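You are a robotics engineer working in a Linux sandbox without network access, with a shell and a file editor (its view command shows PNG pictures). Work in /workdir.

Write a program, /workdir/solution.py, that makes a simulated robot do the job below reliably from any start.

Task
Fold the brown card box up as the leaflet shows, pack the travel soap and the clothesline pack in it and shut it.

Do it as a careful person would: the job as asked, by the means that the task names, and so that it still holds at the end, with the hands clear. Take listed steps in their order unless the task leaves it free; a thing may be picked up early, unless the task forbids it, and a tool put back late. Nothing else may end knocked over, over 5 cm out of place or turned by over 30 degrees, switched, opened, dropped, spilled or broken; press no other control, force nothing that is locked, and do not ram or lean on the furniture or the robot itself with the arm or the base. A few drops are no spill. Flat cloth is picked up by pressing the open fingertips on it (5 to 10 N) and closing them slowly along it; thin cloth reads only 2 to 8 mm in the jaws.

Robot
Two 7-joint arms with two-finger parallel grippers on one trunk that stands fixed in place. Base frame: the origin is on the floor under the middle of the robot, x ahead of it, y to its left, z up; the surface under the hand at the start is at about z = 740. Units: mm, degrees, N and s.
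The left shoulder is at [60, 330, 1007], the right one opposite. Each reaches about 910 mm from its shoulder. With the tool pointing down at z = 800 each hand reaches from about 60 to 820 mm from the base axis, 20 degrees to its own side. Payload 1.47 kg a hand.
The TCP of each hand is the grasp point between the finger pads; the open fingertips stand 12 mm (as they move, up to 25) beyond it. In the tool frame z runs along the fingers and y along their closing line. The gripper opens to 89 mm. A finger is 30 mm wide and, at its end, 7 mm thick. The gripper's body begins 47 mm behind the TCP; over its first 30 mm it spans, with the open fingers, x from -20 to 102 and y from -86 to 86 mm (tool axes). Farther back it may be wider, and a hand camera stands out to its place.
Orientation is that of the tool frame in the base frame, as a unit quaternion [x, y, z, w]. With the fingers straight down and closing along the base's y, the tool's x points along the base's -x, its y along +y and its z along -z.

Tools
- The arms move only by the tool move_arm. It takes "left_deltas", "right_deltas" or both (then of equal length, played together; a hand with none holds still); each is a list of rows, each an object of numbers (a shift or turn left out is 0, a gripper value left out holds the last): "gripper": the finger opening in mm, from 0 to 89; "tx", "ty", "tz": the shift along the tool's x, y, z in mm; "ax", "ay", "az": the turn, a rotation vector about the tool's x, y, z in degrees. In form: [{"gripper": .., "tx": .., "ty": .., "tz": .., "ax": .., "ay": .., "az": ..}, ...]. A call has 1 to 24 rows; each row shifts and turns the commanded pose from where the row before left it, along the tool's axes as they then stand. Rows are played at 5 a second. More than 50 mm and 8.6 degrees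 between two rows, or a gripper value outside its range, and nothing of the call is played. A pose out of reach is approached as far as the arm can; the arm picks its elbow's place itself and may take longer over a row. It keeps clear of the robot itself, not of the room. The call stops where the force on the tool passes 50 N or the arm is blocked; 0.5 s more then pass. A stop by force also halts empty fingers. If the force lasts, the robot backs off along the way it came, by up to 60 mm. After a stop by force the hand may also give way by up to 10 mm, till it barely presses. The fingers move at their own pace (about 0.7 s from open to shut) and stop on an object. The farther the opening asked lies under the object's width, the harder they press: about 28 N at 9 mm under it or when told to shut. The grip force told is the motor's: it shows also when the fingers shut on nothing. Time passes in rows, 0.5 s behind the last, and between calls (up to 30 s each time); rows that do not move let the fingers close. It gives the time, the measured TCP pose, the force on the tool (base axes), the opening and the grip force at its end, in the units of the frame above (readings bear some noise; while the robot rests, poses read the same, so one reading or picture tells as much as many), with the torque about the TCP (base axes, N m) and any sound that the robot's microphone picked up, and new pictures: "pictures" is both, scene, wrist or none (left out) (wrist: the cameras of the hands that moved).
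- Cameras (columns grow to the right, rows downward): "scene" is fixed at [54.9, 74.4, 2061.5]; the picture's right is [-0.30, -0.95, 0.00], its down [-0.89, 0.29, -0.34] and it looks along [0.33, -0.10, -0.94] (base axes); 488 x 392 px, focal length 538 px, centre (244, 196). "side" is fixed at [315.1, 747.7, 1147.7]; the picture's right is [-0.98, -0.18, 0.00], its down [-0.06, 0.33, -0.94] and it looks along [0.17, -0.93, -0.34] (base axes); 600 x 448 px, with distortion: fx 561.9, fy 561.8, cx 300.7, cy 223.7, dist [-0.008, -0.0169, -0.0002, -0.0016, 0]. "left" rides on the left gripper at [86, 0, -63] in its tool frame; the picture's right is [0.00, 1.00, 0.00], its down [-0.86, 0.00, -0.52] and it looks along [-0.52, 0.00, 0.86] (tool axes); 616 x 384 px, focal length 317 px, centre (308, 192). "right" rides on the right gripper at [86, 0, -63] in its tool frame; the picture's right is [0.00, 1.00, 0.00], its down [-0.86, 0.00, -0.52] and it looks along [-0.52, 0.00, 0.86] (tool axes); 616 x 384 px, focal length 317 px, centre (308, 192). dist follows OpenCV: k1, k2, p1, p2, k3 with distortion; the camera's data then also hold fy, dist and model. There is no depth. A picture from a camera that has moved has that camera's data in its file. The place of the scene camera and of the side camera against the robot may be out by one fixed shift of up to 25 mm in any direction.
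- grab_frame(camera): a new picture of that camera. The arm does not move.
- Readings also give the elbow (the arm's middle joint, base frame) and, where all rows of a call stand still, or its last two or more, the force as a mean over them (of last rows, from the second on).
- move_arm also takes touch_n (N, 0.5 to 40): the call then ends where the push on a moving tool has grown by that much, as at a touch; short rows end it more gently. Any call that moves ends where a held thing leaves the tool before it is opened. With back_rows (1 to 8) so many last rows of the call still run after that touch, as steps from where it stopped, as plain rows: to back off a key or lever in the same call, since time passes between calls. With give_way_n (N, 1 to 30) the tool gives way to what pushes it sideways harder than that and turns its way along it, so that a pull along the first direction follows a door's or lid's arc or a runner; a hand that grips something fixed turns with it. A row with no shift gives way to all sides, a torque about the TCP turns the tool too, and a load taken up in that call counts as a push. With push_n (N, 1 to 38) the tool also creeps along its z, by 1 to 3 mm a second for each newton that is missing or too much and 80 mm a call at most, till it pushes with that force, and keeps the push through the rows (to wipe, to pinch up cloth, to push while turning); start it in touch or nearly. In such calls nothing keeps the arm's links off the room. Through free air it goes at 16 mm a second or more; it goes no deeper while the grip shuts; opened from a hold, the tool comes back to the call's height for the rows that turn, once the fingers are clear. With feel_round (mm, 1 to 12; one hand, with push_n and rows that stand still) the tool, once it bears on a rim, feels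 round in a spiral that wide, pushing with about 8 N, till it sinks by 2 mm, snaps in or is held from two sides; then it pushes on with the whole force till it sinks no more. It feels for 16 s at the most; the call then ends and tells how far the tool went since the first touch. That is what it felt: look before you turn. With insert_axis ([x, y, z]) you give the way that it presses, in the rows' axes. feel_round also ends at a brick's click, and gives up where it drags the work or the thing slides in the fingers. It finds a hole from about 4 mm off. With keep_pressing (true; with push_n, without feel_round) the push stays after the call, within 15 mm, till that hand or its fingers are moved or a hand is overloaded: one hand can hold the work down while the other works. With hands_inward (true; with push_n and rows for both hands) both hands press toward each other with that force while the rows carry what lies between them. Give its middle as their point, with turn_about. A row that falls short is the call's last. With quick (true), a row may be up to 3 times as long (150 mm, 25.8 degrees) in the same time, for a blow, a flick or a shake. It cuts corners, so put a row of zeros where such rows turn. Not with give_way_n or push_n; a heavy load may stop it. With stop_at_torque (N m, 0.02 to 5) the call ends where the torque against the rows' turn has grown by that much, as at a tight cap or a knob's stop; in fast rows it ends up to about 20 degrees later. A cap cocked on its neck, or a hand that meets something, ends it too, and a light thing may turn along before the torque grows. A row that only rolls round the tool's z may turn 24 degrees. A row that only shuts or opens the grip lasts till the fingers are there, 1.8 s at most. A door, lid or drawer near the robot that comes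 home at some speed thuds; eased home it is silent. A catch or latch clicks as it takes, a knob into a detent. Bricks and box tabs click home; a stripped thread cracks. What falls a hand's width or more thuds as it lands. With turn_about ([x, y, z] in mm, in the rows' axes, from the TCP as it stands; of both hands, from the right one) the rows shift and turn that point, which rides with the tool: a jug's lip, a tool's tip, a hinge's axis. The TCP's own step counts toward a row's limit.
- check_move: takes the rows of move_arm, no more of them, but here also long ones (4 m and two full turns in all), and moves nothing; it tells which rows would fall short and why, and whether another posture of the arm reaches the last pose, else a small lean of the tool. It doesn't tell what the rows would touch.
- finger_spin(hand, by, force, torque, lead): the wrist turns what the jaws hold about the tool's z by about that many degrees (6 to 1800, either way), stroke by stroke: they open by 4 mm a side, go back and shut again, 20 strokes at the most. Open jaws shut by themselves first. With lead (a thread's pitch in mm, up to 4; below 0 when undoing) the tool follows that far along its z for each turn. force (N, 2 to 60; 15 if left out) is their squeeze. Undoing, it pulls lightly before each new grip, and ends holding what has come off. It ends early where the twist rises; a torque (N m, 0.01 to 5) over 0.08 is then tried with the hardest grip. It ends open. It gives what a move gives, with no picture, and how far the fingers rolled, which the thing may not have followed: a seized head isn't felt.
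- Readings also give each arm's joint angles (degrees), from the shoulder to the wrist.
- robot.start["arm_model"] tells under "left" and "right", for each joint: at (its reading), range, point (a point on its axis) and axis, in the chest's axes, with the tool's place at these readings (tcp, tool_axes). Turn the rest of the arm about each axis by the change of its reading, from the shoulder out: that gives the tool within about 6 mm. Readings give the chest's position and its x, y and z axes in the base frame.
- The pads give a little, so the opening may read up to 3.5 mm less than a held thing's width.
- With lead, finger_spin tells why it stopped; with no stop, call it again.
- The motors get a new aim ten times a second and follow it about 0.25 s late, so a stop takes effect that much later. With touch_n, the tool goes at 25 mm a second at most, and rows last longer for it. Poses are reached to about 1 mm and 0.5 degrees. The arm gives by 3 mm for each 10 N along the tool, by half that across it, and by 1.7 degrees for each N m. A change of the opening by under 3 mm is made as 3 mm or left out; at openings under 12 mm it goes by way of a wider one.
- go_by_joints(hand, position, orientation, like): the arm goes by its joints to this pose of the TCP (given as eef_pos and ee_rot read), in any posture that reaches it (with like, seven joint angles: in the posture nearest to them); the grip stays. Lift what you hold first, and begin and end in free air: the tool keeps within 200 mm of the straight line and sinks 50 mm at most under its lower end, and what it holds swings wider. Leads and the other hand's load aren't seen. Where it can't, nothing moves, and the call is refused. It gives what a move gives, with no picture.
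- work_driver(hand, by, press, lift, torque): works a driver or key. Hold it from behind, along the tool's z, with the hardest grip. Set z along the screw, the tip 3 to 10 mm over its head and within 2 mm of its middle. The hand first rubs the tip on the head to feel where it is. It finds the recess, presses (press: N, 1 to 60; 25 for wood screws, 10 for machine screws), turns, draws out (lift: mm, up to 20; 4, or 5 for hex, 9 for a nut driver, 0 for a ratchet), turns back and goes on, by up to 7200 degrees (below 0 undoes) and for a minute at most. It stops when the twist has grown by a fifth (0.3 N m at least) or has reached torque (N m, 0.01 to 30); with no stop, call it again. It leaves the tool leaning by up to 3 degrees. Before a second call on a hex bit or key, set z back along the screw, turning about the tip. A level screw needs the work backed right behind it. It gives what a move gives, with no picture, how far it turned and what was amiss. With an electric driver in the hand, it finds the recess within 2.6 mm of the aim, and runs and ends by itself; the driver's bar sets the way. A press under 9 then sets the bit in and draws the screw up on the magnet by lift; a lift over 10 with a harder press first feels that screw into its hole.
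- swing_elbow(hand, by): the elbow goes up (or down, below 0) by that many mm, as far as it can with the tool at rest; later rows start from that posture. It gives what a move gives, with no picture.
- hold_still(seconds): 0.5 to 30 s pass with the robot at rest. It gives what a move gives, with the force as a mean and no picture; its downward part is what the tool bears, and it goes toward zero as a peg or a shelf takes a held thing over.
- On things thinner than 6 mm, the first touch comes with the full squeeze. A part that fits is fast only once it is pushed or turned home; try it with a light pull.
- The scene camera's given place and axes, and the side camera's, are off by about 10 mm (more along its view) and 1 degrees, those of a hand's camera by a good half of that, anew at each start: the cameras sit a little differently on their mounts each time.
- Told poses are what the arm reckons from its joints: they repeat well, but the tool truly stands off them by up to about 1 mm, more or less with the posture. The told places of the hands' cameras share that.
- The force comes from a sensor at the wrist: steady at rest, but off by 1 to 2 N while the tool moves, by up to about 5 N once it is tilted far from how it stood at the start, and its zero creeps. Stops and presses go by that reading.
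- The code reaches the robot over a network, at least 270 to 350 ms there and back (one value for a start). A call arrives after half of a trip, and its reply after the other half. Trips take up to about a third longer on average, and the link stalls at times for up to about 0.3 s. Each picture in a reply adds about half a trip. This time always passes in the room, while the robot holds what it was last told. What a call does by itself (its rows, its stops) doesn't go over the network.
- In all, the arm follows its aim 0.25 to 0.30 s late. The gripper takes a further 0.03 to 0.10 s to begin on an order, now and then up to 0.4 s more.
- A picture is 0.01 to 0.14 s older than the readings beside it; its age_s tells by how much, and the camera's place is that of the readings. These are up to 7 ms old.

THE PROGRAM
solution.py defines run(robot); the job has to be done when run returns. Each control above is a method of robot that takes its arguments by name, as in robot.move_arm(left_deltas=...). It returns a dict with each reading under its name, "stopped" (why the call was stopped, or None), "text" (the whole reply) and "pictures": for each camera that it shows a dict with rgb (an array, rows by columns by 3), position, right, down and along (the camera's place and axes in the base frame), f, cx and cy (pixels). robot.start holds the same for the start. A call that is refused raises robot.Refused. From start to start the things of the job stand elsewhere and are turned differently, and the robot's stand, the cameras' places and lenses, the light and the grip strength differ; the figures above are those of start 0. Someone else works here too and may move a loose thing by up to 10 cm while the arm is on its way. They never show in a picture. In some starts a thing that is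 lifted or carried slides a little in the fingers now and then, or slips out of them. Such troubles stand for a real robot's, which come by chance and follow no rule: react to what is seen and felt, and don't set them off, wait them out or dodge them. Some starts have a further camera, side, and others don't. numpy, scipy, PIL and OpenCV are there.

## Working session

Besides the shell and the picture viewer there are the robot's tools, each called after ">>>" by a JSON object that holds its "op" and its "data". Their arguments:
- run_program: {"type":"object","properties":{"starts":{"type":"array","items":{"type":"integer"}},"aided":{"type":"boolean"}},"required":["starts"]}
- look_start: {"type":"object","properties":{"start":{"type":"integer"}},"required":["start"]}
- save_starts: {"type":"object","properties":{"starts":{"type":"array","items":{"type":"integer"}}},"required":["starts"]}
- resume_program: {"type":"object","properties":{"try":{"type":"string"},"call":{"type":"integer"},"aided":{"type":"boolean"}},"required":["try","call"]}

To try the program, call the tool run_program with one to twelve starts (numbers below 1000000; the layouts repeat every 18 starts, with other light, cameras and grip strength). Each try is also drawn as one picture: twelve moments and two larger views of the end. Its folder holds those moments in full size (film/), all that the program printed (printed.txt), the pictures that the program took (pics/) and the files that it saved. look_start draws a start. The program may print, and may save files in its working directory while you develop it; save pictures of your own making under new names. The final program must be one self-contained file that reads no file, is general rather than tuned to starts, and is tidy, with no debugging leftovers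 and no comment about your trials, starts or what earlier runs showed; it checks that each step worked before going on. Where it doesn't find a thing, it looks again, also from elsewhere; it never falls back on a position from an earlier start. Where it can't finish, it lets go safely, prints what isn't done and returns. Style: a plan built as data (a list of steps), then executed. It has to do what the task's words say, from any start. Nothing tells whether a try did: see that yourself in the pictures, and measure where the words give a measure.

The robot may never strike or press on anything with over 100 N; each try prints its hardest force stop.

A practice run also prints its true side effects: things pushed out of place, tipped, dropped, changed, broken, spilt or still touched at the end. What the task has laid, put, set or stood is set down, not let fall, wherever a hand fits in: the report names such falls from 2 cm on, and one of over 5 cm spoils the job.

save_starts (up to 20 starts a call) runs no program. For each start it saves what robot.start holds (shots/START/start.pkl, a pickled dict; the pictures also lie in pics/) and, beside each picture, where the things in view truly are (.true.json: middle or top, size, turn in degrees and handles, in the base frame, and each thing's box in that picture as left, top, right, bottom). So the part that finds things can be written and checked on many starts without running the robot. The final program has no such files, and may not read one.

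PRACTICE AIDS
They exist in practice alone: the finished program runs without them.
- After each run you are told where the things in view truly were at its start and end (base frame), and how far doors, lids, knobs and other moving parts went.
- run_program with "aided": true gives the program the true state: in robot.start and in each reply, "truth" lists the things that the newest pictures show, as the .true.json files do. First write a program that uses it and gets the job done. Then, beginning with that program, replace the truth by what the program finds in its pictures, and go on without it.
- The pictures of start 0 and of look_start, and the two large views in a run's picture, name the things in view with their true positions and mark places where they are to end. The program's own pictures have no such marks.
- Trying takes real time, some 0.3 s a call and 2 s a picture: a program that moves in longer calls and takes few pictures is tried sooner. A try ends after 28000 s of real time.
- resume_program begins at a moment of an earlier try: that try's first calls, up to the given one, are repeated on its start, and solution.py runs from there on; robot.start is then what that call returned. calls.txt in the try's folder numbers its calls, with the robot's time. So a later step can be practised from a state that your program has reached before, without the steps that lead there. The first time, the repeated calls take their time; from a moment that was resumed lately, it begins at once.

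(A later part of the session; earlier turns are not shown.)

```bash
cd /workdir && sed -n 931,1379p solution.py
```

```text
    arm.grip(34)
    arm.sync()
    arm.shift(Z * 60, step=10)


def raise_back(rig, box, end):
    """Tips the box by its front wall to get a finger under the lid's end, and swings the back wall upright."""
    left, right = rig.arms
    crease, pivot, tip = Crease((0, HALF_Y), Y, end - HALF_Y - 24), vec(0, -HALF_Y, 0), turn(X * 11)
    right.use(box, fingertips() + X * FINGER_WIDTH / 2)
    right.travel(vec(0, 385, 30), aim(lean(Y, 55), -Y), 100, grip=0)
    left.go(pivot + tip @ (WALL_GRIP - pivot), tip @ aim(-Z, -X), step=4)
    right.go(vec(0, end - 21, 30), step=12)
    left.go(WALL_GRIP, aim(-Z, -X), step=4)
    angles = np.r_[np.linspace(10, 100, 10), np.linspace(90, 20, 8)]
    right.follow([(crease.back([a], 0), None) for a in angles] + [(vec(0, 390, 75), None)], step=25)


def lay_lid(arm, box):
    """Presses the raised lid down on the table."""
    crease = Crease((0, HALF_Y), Y, 140)
    arm.use(box, fingertips() - X * FINGER_WIDTH / 2)
    arm.over(crease.edge([55]), aim(-Z, -Y), 220, grip=0)
    arm.go(crease.edge([55]), step=20)
    arm.follow([(crease.edge([a]) + Z * CARD / 2, None) for a in (45, 35, 25, 15, 5, 0, 10, 25, 40)], step=10)


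def corner_hold(gap, back=0.0, opening=70.0):
    """Waypoint of the tool's centre with one fingertip behind the back wall and one on the lid, so many degrees open."""
    rear = vec(0, HALF_Y + CARD / 2 + back, np.interp(gap, [22, 35], [50, 64]))
    front = min((LID_CREASE.back((90, 90 - gap), LID - d) for d in np.arange(30, 100, 0.25)),
                key=lambda p: abs(np.linalg.norm(p - rear) - opening - TIP_THICK / 2))
    across = unit(front - rear)
    axes = aim(lean(Y, atan(across[2], -across[1])), -X)
    return rear + across * opening / 2 - axes @ fingertips(opening), axes, opening


def swing_lid(arm, box):
    """Swings the lid over from behind till its wings have entered the box and the flap hangs before the front wall."""
    arm.use(box)
    arm.travel(vec(0, 370, 45), aim(lean(Y, 65), -X), 150, grip=0)
    shapes = ((25, 0), (40, 5), (55, 8), (70, 10), (85, 12), (90, 20), (90, 30), (90, 40), (90, 50))
    arm.follow([(vec(0, 260, 45), None)] + [
        (LID_CREASE.back(shape, 40) + LID_CREASE.ray(sum(shape) - 90) * 5,
         aim(lean(Y, np.interp(sum(shape), [45, 140], [65, 28])), -X)) for shape in shapes], step=12)
    arm.use(box, np.zeros(3))
    here, (place, axes, opening) = arm.aimed(), corner_hold(35, 8)
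    arm.follow([(here + (place - here) * part, axes, opening * part) for part in np.linspace(0.125, 1, 8)])
    arm.insist([corner_hold(gap, back) for gap, back in ((30, 8), (25, 6), (22, 4), (22, 0))], step=4)


def tuck_flap(left, right):
    """The left hand bends the flap in over the front wall while the right one lowers the lid."""
    left.follow([(vec(0, -120, 55), None), (vec(0, -118, 67), aim(lean(-Y, 12), -Y))], step=10)
    left.go(vec(0, -72, 67), step=4)
    right.insist([corner_hold(gap) for gap in (18, 14, 11)], step=3)
    left.follow([(vec(0, -100, 70), None), (vec(0, -110, 110), None)], step=6)
    right.insist([corner_hold(gap) for gap in (7, 4)], step=3)
    right.insist([(right.aimed() + by, None) for by in (vec(0, 6, 6), vec(0, 20, 40))], step=6)


def press_lid(arm, box):
    """Presses the lid's front level with the walls; tells whether it went there freely."""
    level = vec(0, -58, CARD + BACK - 0.5)
    arm.use(box)
    arm.over(level, aim(-Z, -X), 110, grip=0)
    arm.tare()
    arm.go(level, step=5, touch_n=10)
    height = arm.at()[2]
    arm.shift(Z * 25, step=5)
    return height < level[2] + 3


# ---------------------------------------------------------------- the job

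Goods = namedtuple("Goods", "size hues chroma spot front")      # spot: its place in the box; front: how far forward it may lie
GOODS = {"travel soap": Goods(size=(80, 50, 17), hues=(103, 170), chroma=0.14, spot=(0, 41), front=7),
         "clothesline pack": Goods(size=(90, 45, 17), hues=(70, 98), chroma=0.42, spot=(0, -25), front=-65)}
DRAG_SPOTS = (((0, -175), -Y), ((-40, 170), Y))
FRONT_HOLD = ("right", (0, 40), 20)
TRIES = 4


class Job:
    """What is known of the box, and the steps that work on it. Each step looks at what it has done."""

    def __init__(self, robot):
        self.rig = Rig(robot)
        self.left, self.right = self.rig.arms
        self.eyes = Eyes(self.rig)
        self.box, self.goal, self.table, self.goods, self.angles = None, None, None, {}, dict(FLAT)
        self.tries = 0

    # ------------------------------------------------------------ looking

    def both_look(self, frame, places, cameras):
        for arm in self.rig.arms:
            arm.use(frame, np.zeros(3))
            arm.sync()
        self.rig.together([[(vec(*arm.aimed()[:2], max(place[2], arm.aimed()[2])), None), (vec(*place), aim(-Z, camera))]
                           for arm, place, camera in zip(self.rig.arms, places, cameras)], grip=WIDE_OPEN)
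        return [self.eyes.take(arm) for arm in self.rig.arms]

    def look(self, arm, frame, place, camera):
        """Takes a picture from above a place; a far one is seen with the hand leaning towards its shoulder."""
        arm.use(frame, np.zeros(3))
        home = arm.homewards(place)
        fingers = lean(unit(home), max(np.linalg.norm(home) - 630, 0) / 6)
        place = vec(*place[:2], 0) - fingers * place[2]
        arm.over(place, aim(fingers, camera), place[2], grip=WIDE_OPEN)
        return self.eyes.take(arm)

    def observe(self, arm, place, camera, *shapes):
        """Measures the box's place and the creases named in the shapes it may have; looks again from elsewhere if need be."""
        for shift in ((0, 0, 0), (40, 0, 50), (-40, 0, 100)):
            view = self.look(arm, self.box, vec(*place) + shift, camera)
            fits = (fit_box(view, self.box, {**self.angles, **shape}, list(shape)) for shape in shapes or [{}])
            found = max(filter(None, fits), key=Sighting.score, default=None)
            if found:
                self.box, self.angles = found.box, found.angles
                return
        raise Failed("the box is not seen")

    def known(self, *names):
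        return {name: self.angles[name] for name in names}

    def park(self, arm):
        """Takes a hand out of the other one's way."""
        side = -Y * arm.sign
        arm.use(self.box, np.zeros(3))
        arm.over(vec(0, -190, 220) if arm is self.left else vec(0, 330, 240), aim(-Z, side), 220)

    def expect(self, name, low, high):
        if not low <= self.angles[name] <= high:
            raise Failed(f"the {name} stands at {self.angles[name]:.0f} degrees")

    # ------------------------------------------------------------ the flat card

    def survey(self):
        base, views, aside = Frame((0, 0, TABLE), 0), [], 40 * self.tries
        for x, z, cameras in ((330, 380, (-X, 0.35 * Y - X)), (590, 330, (X, X))):
            views += self.both_look(base, ((x, 40 + aside, z), (x, aside - 300, z)), cameras)
        self.box = self.eyes.calibrate(views, find_card(views), 3)
        self.table = Table(views)
        for name, goods in GOODS.items():
            self.goods[name] = next(filter(None, (find_goods(view, goods) for view in views)), None)

    def see_card(self):
        views = self.both_look(self.box, [(*spot, 240) for spot, _ in DRAG_SPOTS], [camera for _, camera in DRAG_SPOTS])
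        found = fit_box(views[1], self.box, self.angles, []) or fit_box(views[0], self.box, self.angles, [])
        if not found:
            raise Failed("the card is not seen")
        self.box = found.box
        return views

    def slide_card(self):
        """Brings the card to a free place that both hands reach."""
        if self.tries and self.angles == FLAT:
            self.survey()
        self.goal = self.table.room(vec(460, -150), (-185, 180), (-250, 380))
        self.see_card()
        for _ in range(4):
            if self.box.near(self.goal, 12, 3.5):
                return
            drag(self.rig, self.box, self.goal, DRAG_SPOTS)
            self.box = self.goal
            self.see_card()
        if not self.box.near(self.goal, 20, 6):
            raise Failed("the card does not follow the hands")

    def calibrate(self):
        views = self.see_card()
        for camera in (unit(X + 0.6 * Y), -X):
            views += self.both_look(self.box, [camera * 35 + (0, y, 270) for y in (-150, 190)], (camera, camera))
        self.box = self.eyes.calibrate(views, self.box, len(views) - 1)

    def hold(self, side, spot, tilt):
        """One hand holds the card down for the other one."""
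        holder, worker = self.rig.arms if side == "left" else self.rig.arms[::-1]
        towards = -Y * holder.sign
        self.release()
        self.park(worker)
        self.observe(holder, (0, min(spot[1], 70), 200), towards)
        if not self.box.near(self.goal, 35, 9):
            self.bring_back()
            raise Failed("the box had been moved")
        before = self.box
        hold_down(holder, self.box, spot, towards, tilt)
        if spot[1] > LID_Y:
            self.angles["back wall"] = 0.0
        self.observe_beside(holder)
        if not self.box.near(before, 8, 4):
            raise Failed("the box was moved")

    def release(self):
        for arm in self.rig.arms:
            if arm.preload is not None:
                arm.ease()

    def bring_back(self):
        if self.angles["front wall"] < 45:
            self.slide_card()
        else:
            self.take_box()
            leave_wall(self.left)

    def observe_beside(self, holder, *shapes):
        worker = self.right if holder is self.left else self.left
        self.observe(worker, (0, holder.at()[1] + 100 * holder.sign, 200), Y * holder.sign, *shapes)
        worker.use(self.box)

    # ------------------------------------------------------------ folding

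    def crease(self, name, crease, camera, slide, over, more, seconds, tilt, low, high):
        """Folds a panel over so that it comes to rest between two angles; each further try goes a little farther."""
        if self.tries:
            self.observe_beside(self.left, self.known(name))
        if self.angles[name] < low:
            brace(self.left, crease.out * 5)
            self.right.use(self.box)
            fold_panel(self.right, crease, camera, slide, over + more * self.tries, seconds, tilt, self.angles[name] < 20)
            self.observe_beside(self.left, {name: low + 6})
        self.expect(name, low, high)

    def fold_side(self, sx):
        self.angles.update({f"{HANDS[sx]} {word} ear": -12.0 for word in ("back", "front")})    # the flat walls push them out
        self.crease(f"{HANDS[sx]} side", Crease((sx * HALF_X, -22), X * sx, SIDE), Y, Y * 67, 148, 0, 20, 0, 80, 95)

    def fold_wing(self, sx):
        self.crease(f"{HANDS[sx]} wing", Crease((sx * WING_X, 226), X * sx, WING), Y, Y * 52, 159, 4, 5, 8 - 7 * sx, 89, 105)

    def fold_flap(self):
        self.crease("flap", Crease((0, FLAP_Y), Y, FLAP), -X, 0, 112, 4, 1, 15, 52, 85)

    def fold_ear(self, sx, sy):
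        holder, worker = self.rig.arms[::sy]
        name, side = f"{HANDS[sx]} {'back' if sy > 0 else 'front'} ear", f"{HANDS[sx]} side"
        if self.tries:
            self.observe_beside(holder, self.known(name, side))
        worker.use(self.box)
        if self.angles[name] < 84:
            fold_ear(worker, sx, sy, 159 + 3 * self.tries)
        set_upright(worker, sx, sy)
        self.observe_beside(holder, {name: 87, side: 87})
        self.expect(name, 84 - 2 * self.tries, 97)
        self.expect(side, 85 - self.tries, 95)

    def roll_front(self):
        """Rolls the front wall in with the left hand, which keeps it pinched while the right one presses its tabs home."""
        names = ("front wall", "wall top", "inner wall")
        if self.tries:
            flat_sprung_or_rolled = ((0, 10, 5), (50, 30, 70), (90, 85, 95))
            self.observe(self.left, (0, -150, 220), -Y, *(dict(zip(names, shape)) for shape in flat_sprung_or_rolled))
        if self.angles["front wall"] > 80:
            take_wall(self.left, self.box, PINCH)
        else:
            if self.right.preload is None:
                self.hold(*FRONT_HOLD)
            brace(self.right, -Y * 5)
            self.left.use(self.box)
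            front, top, inner = self.known(*names).values()
            if top + inner > 70:
                catch_front(self.left, front)
            else:
                raise_front(self.left, front + top < 15)
            close_front(self.left)
        self.release()
        if not self.rig.clicks:
            self.right.use(self.box)
            press_top(self.rig)
        if not self.rig.clicks:
            raise Failed("the tabs have not clicked home")
        leave_wall(self.left)
        self.angles.update(dict.fromkeys((*names, "left side", "right side", "left front ear", "right front ear"), 90.0))
        self.park(self.right)
        self.observe(self.left, (0, -150, 220), -Y, self.known("front wall"))
        self.expect("front wall", 85, 95)

    def take_box(self):
        """The left hand takes the box by its front wall and sets it where both hands reach the lid."""
        self.release()
        self.park(self.right)
        self.observe(self.left, (0, -30, 200), -Y, self.known("back wall"))
        take_wall(self.left, self.box, WALL_GRIP)
        self.box = self.goal = self.table.room(vec(450, -20), (-168, 180), (-100, 380))
        self.left.use(self.box)
        self.left.go(WALL_GRIP, aim(-Z, -X), step=10)

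    def raise_back(self, end):
        self.take_box()
        raise_back(self.rig, self.box, end)
        self.observe(self.right, (0, 260, 290), Y, {"back wall": 27})
        self.expect("back wall", 15, 60)
        if end > FLAP_Y:
            lay_lid(self.right, self.box)
            self.observe(self.right, (0, 260, 290), Y, {"back wall": 2})
            self.expect("back wall", -3, 10)
        leave_wall(self.left)

    # ------------------------------------------------------------ packing and shutting

    def find(self, name, height):
        """Looks for a pack where it was last seen, then around that place."""
        last = self.goods[name] or self.box
        for x, y, z in ((0, 0, height), (0, 40, 300), (0, 200, 330), (0, -120, 330)):
            view = self.look(self.left, Frame((*last.origin[:2], TABLE), 0), vec(x, y, z), Y)
            seen = {other: find_goods(view, goods) for other, goods in GOODS.items()}
            self.goods.update({other: place for other, place in seen.items() if place})
            if seen[name]:
                return seen[name]
        raise Failed(f"the {name} is not seen")

    def packed(self, name):
        x, y, _ = self.box.local(corners(self.goods[name], GOODS[name])).T
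        return np.abs(x).max() < 68 and GOODS[name].front < y.min() and y.max() < 73

    def crowded(self, name):
        """Tells whether another pack lies where a finger would come down beside this one."""
        fingers = self.goods[name].world([(x, y * (GOODS[name].size[1] / 2 + 15), 0) for x in (-15, 0, 15) for y in (-1, 1)])
        return any(np.all(np.abs(place.local(fingers)) < vec(*GOODS[other].size) / 2 + 1, 1).any()
                   for other, place in self.goods.items() if place and other != name)

    def pack(self, name):
        arm, goods = self.left, GOODS[name]
        self.find(name, 200)
        if self.packed(name):
            return
        thing = self.find(name, 110)
        lengthwise = self.crowded(name) and goods.size[0] < WIDE_OPEN - 6
        width = goods.size[0 if lengthwise else 1]
        camera = Y if lengthwise else X
        axes = aim(-Z, camera * np.sign(thing.axes @ camera @ (1, 1, 0)))
        arm.use(thing, fingertips(width))
        arm.travel(Z * 10, axes, 80, grip=min(width + 14, WIDE_OPEN))
        arm.grip(width - 4)
        try:
            self.check_hold(width)
            arm.shift(Z * 70, step=15)
            self.check_hold(width)
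            self.observe(self.right, (0, 230, 290), Y, self.known("back wall"))
            self.set_down(self.box, vec(*goods.spot, CARD + 4), aim(-Z, -camera), width)
        except Failed:
            if self.holds(width):
                self.set_down(thing, Z * 7, axes, width)
            raise
        self.goods[name] = self.box.moved(*goods.spot, 0)
        self.find(name, 200)
        if not self.packed(name):
            raise Failed(f"the {name} does not lie in its place in the box")

    def holds(self, width):
        return abs(self.left.read("width") - width + 1) < 2.5 and self.left.read("grasp_force") > 3

    def check_hold(self, width):
        if not self.holds(width):
            raise Slipped("left")

    def set_down(self, frame, place, axes, width):
        arm = self.left
        arm.use(frame, fingertips(width))
        arm.travel(place + Z * 15, axes, 80)
        self.check_hold(width)
        arm.go(place, step=4, touch_n=3)
        arm.grip(width + 7)
        arm.shift(Z * 80, step=15)

    def shut(self):
        self.park(self.right)
        self.observe(self.left, (0, -30, 220), -Y, self.known("back wall", *["lid"][:self.tries]))
        self.left.use(self.box, fingertips(50) - X * FINGER_WIDTH / 2)
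        self.left.travel(vec(0, -110, 50), aim(lean(-Y, 35), -Y), 110, grip=50)
        self.left.go(vec(0, -89, 50), step=6)
        swing_lid(self.right, self.box)
        tuck_flap(self.left, self.right)
        self.park(self.right)
        if not press_lid(self.left, self.box):
            raise Failed("the flap has not entered the box")
        upright = ("back wall", "flap", "left wing", "right wing", "left back ear", "right back ear")
        self.angles.update(dict.fromkeys(upright, 89.0))
        self.observe(self.left, (0, -110, 160), -Y, {"lid": 91})
        self.expect("lid", 87, 97)
        self.park(self.left)

    # ------------------------------------------------------------ after a failure

    def back_off(self, keep_hold):
        """Lets go of the work and lifts the hands; a hand that holds the card down may stay."""
        for arm in self.rig.arms:
            if arm.preload is not None:
                if keep_hold:
                    continue
                arm.ease()
            arm.use(Frame((0, 0, TABLE), 0))
            arm.sync()
            with suppress(Failed):
                if arm.read("width") > 4:
                    arm.insist([(arm.aimed(), None, np.clip(arm.read("width") + 10, 30, WIDE_OPEN))], step=8)
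                arm.insist(arm.way_up(150), step=8)


Step = namedtuple("Step", "text action arguments", defaults=[()])


def build_plan():
    """The leaflet's steps in their order, then the packing and the shutting."""
    sides = (1, -1)
    return [
        Step("find the card, the goods and the free table", Job.survey),
        Step("slide the card into reach of both hands", Job.slide_card),
        Step("measure the cameras' mounts on the card", Job.calibrate),
        Step("hold the floor down with the left hand", Job.hold, ("left", (0, -30), 25)),
        *(Step(f"fold the {HANDS[sx]} side up", Job.fold_side, (sx,)) for sx in sides),
        *(Step(f"fold the {HANDS[sx]} back ear in", Job.fold_ear, (sx, 1)) for sx in sides[::-1]),
        Step("hold the floor down with the right hand", Job.hold, FRONT_HOLD),
        *(Step(f"fold the {HANDS[sx]} front ear in", Job.fold_ear, (sx, -1)) for sx in sides[::-1]),
        Step("roll the front wall over the ears and press its tabs home", Job.roll_front),
        Step("fold the back wall up", Job.raise_back, (FLAP_Y + FLAP,)),
        Step("hold the lid down with the left hand", Job.hold, ("left", (0, 217), 25)),
        *(Step(f"fold the lid's {HANDS[sx]} wing", Job.fold_wing, (sx,)) for sx in sides),
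        Step("fold the lid's flap", Job.fold_flap),
        Step("raise the back wall and the lid", Job.raise_back, (FLAP_Y,)),
        *(Step(f"pack the {name}", Job.pack, (name,)) for name in GOODS),
        *(Step(f"see that the {name} still lies in the box", Job.pack, (name,)) for name in list(GOODS)[:-1]),
        Step("shut the lid", Job.shut),
    ]


def attempt(job, step):
    """Carries a step out, again after a failure; tells whether it worked."""
    for job.tries in range(TRIES):
        try:
            step.action(job, *step.arguments)
            return True
        except Failed as failure:
            print(f"{step.text}: {failure}")
        try:
            job.back_off(keep_hold=job.tries < TRIES - 1)
        except Failed as failure:
            print(f"backing off: {failure}")
    return False


def run(robot):
    job, plan = Job(robot), build_plan()
    for done, step in enumerate(plan):
        if not attempt(job, step):
            print("Not done:", "; ".join(step.text for step in plan[done:]))
            return
    print("The box is folded, packed and shut.")
```

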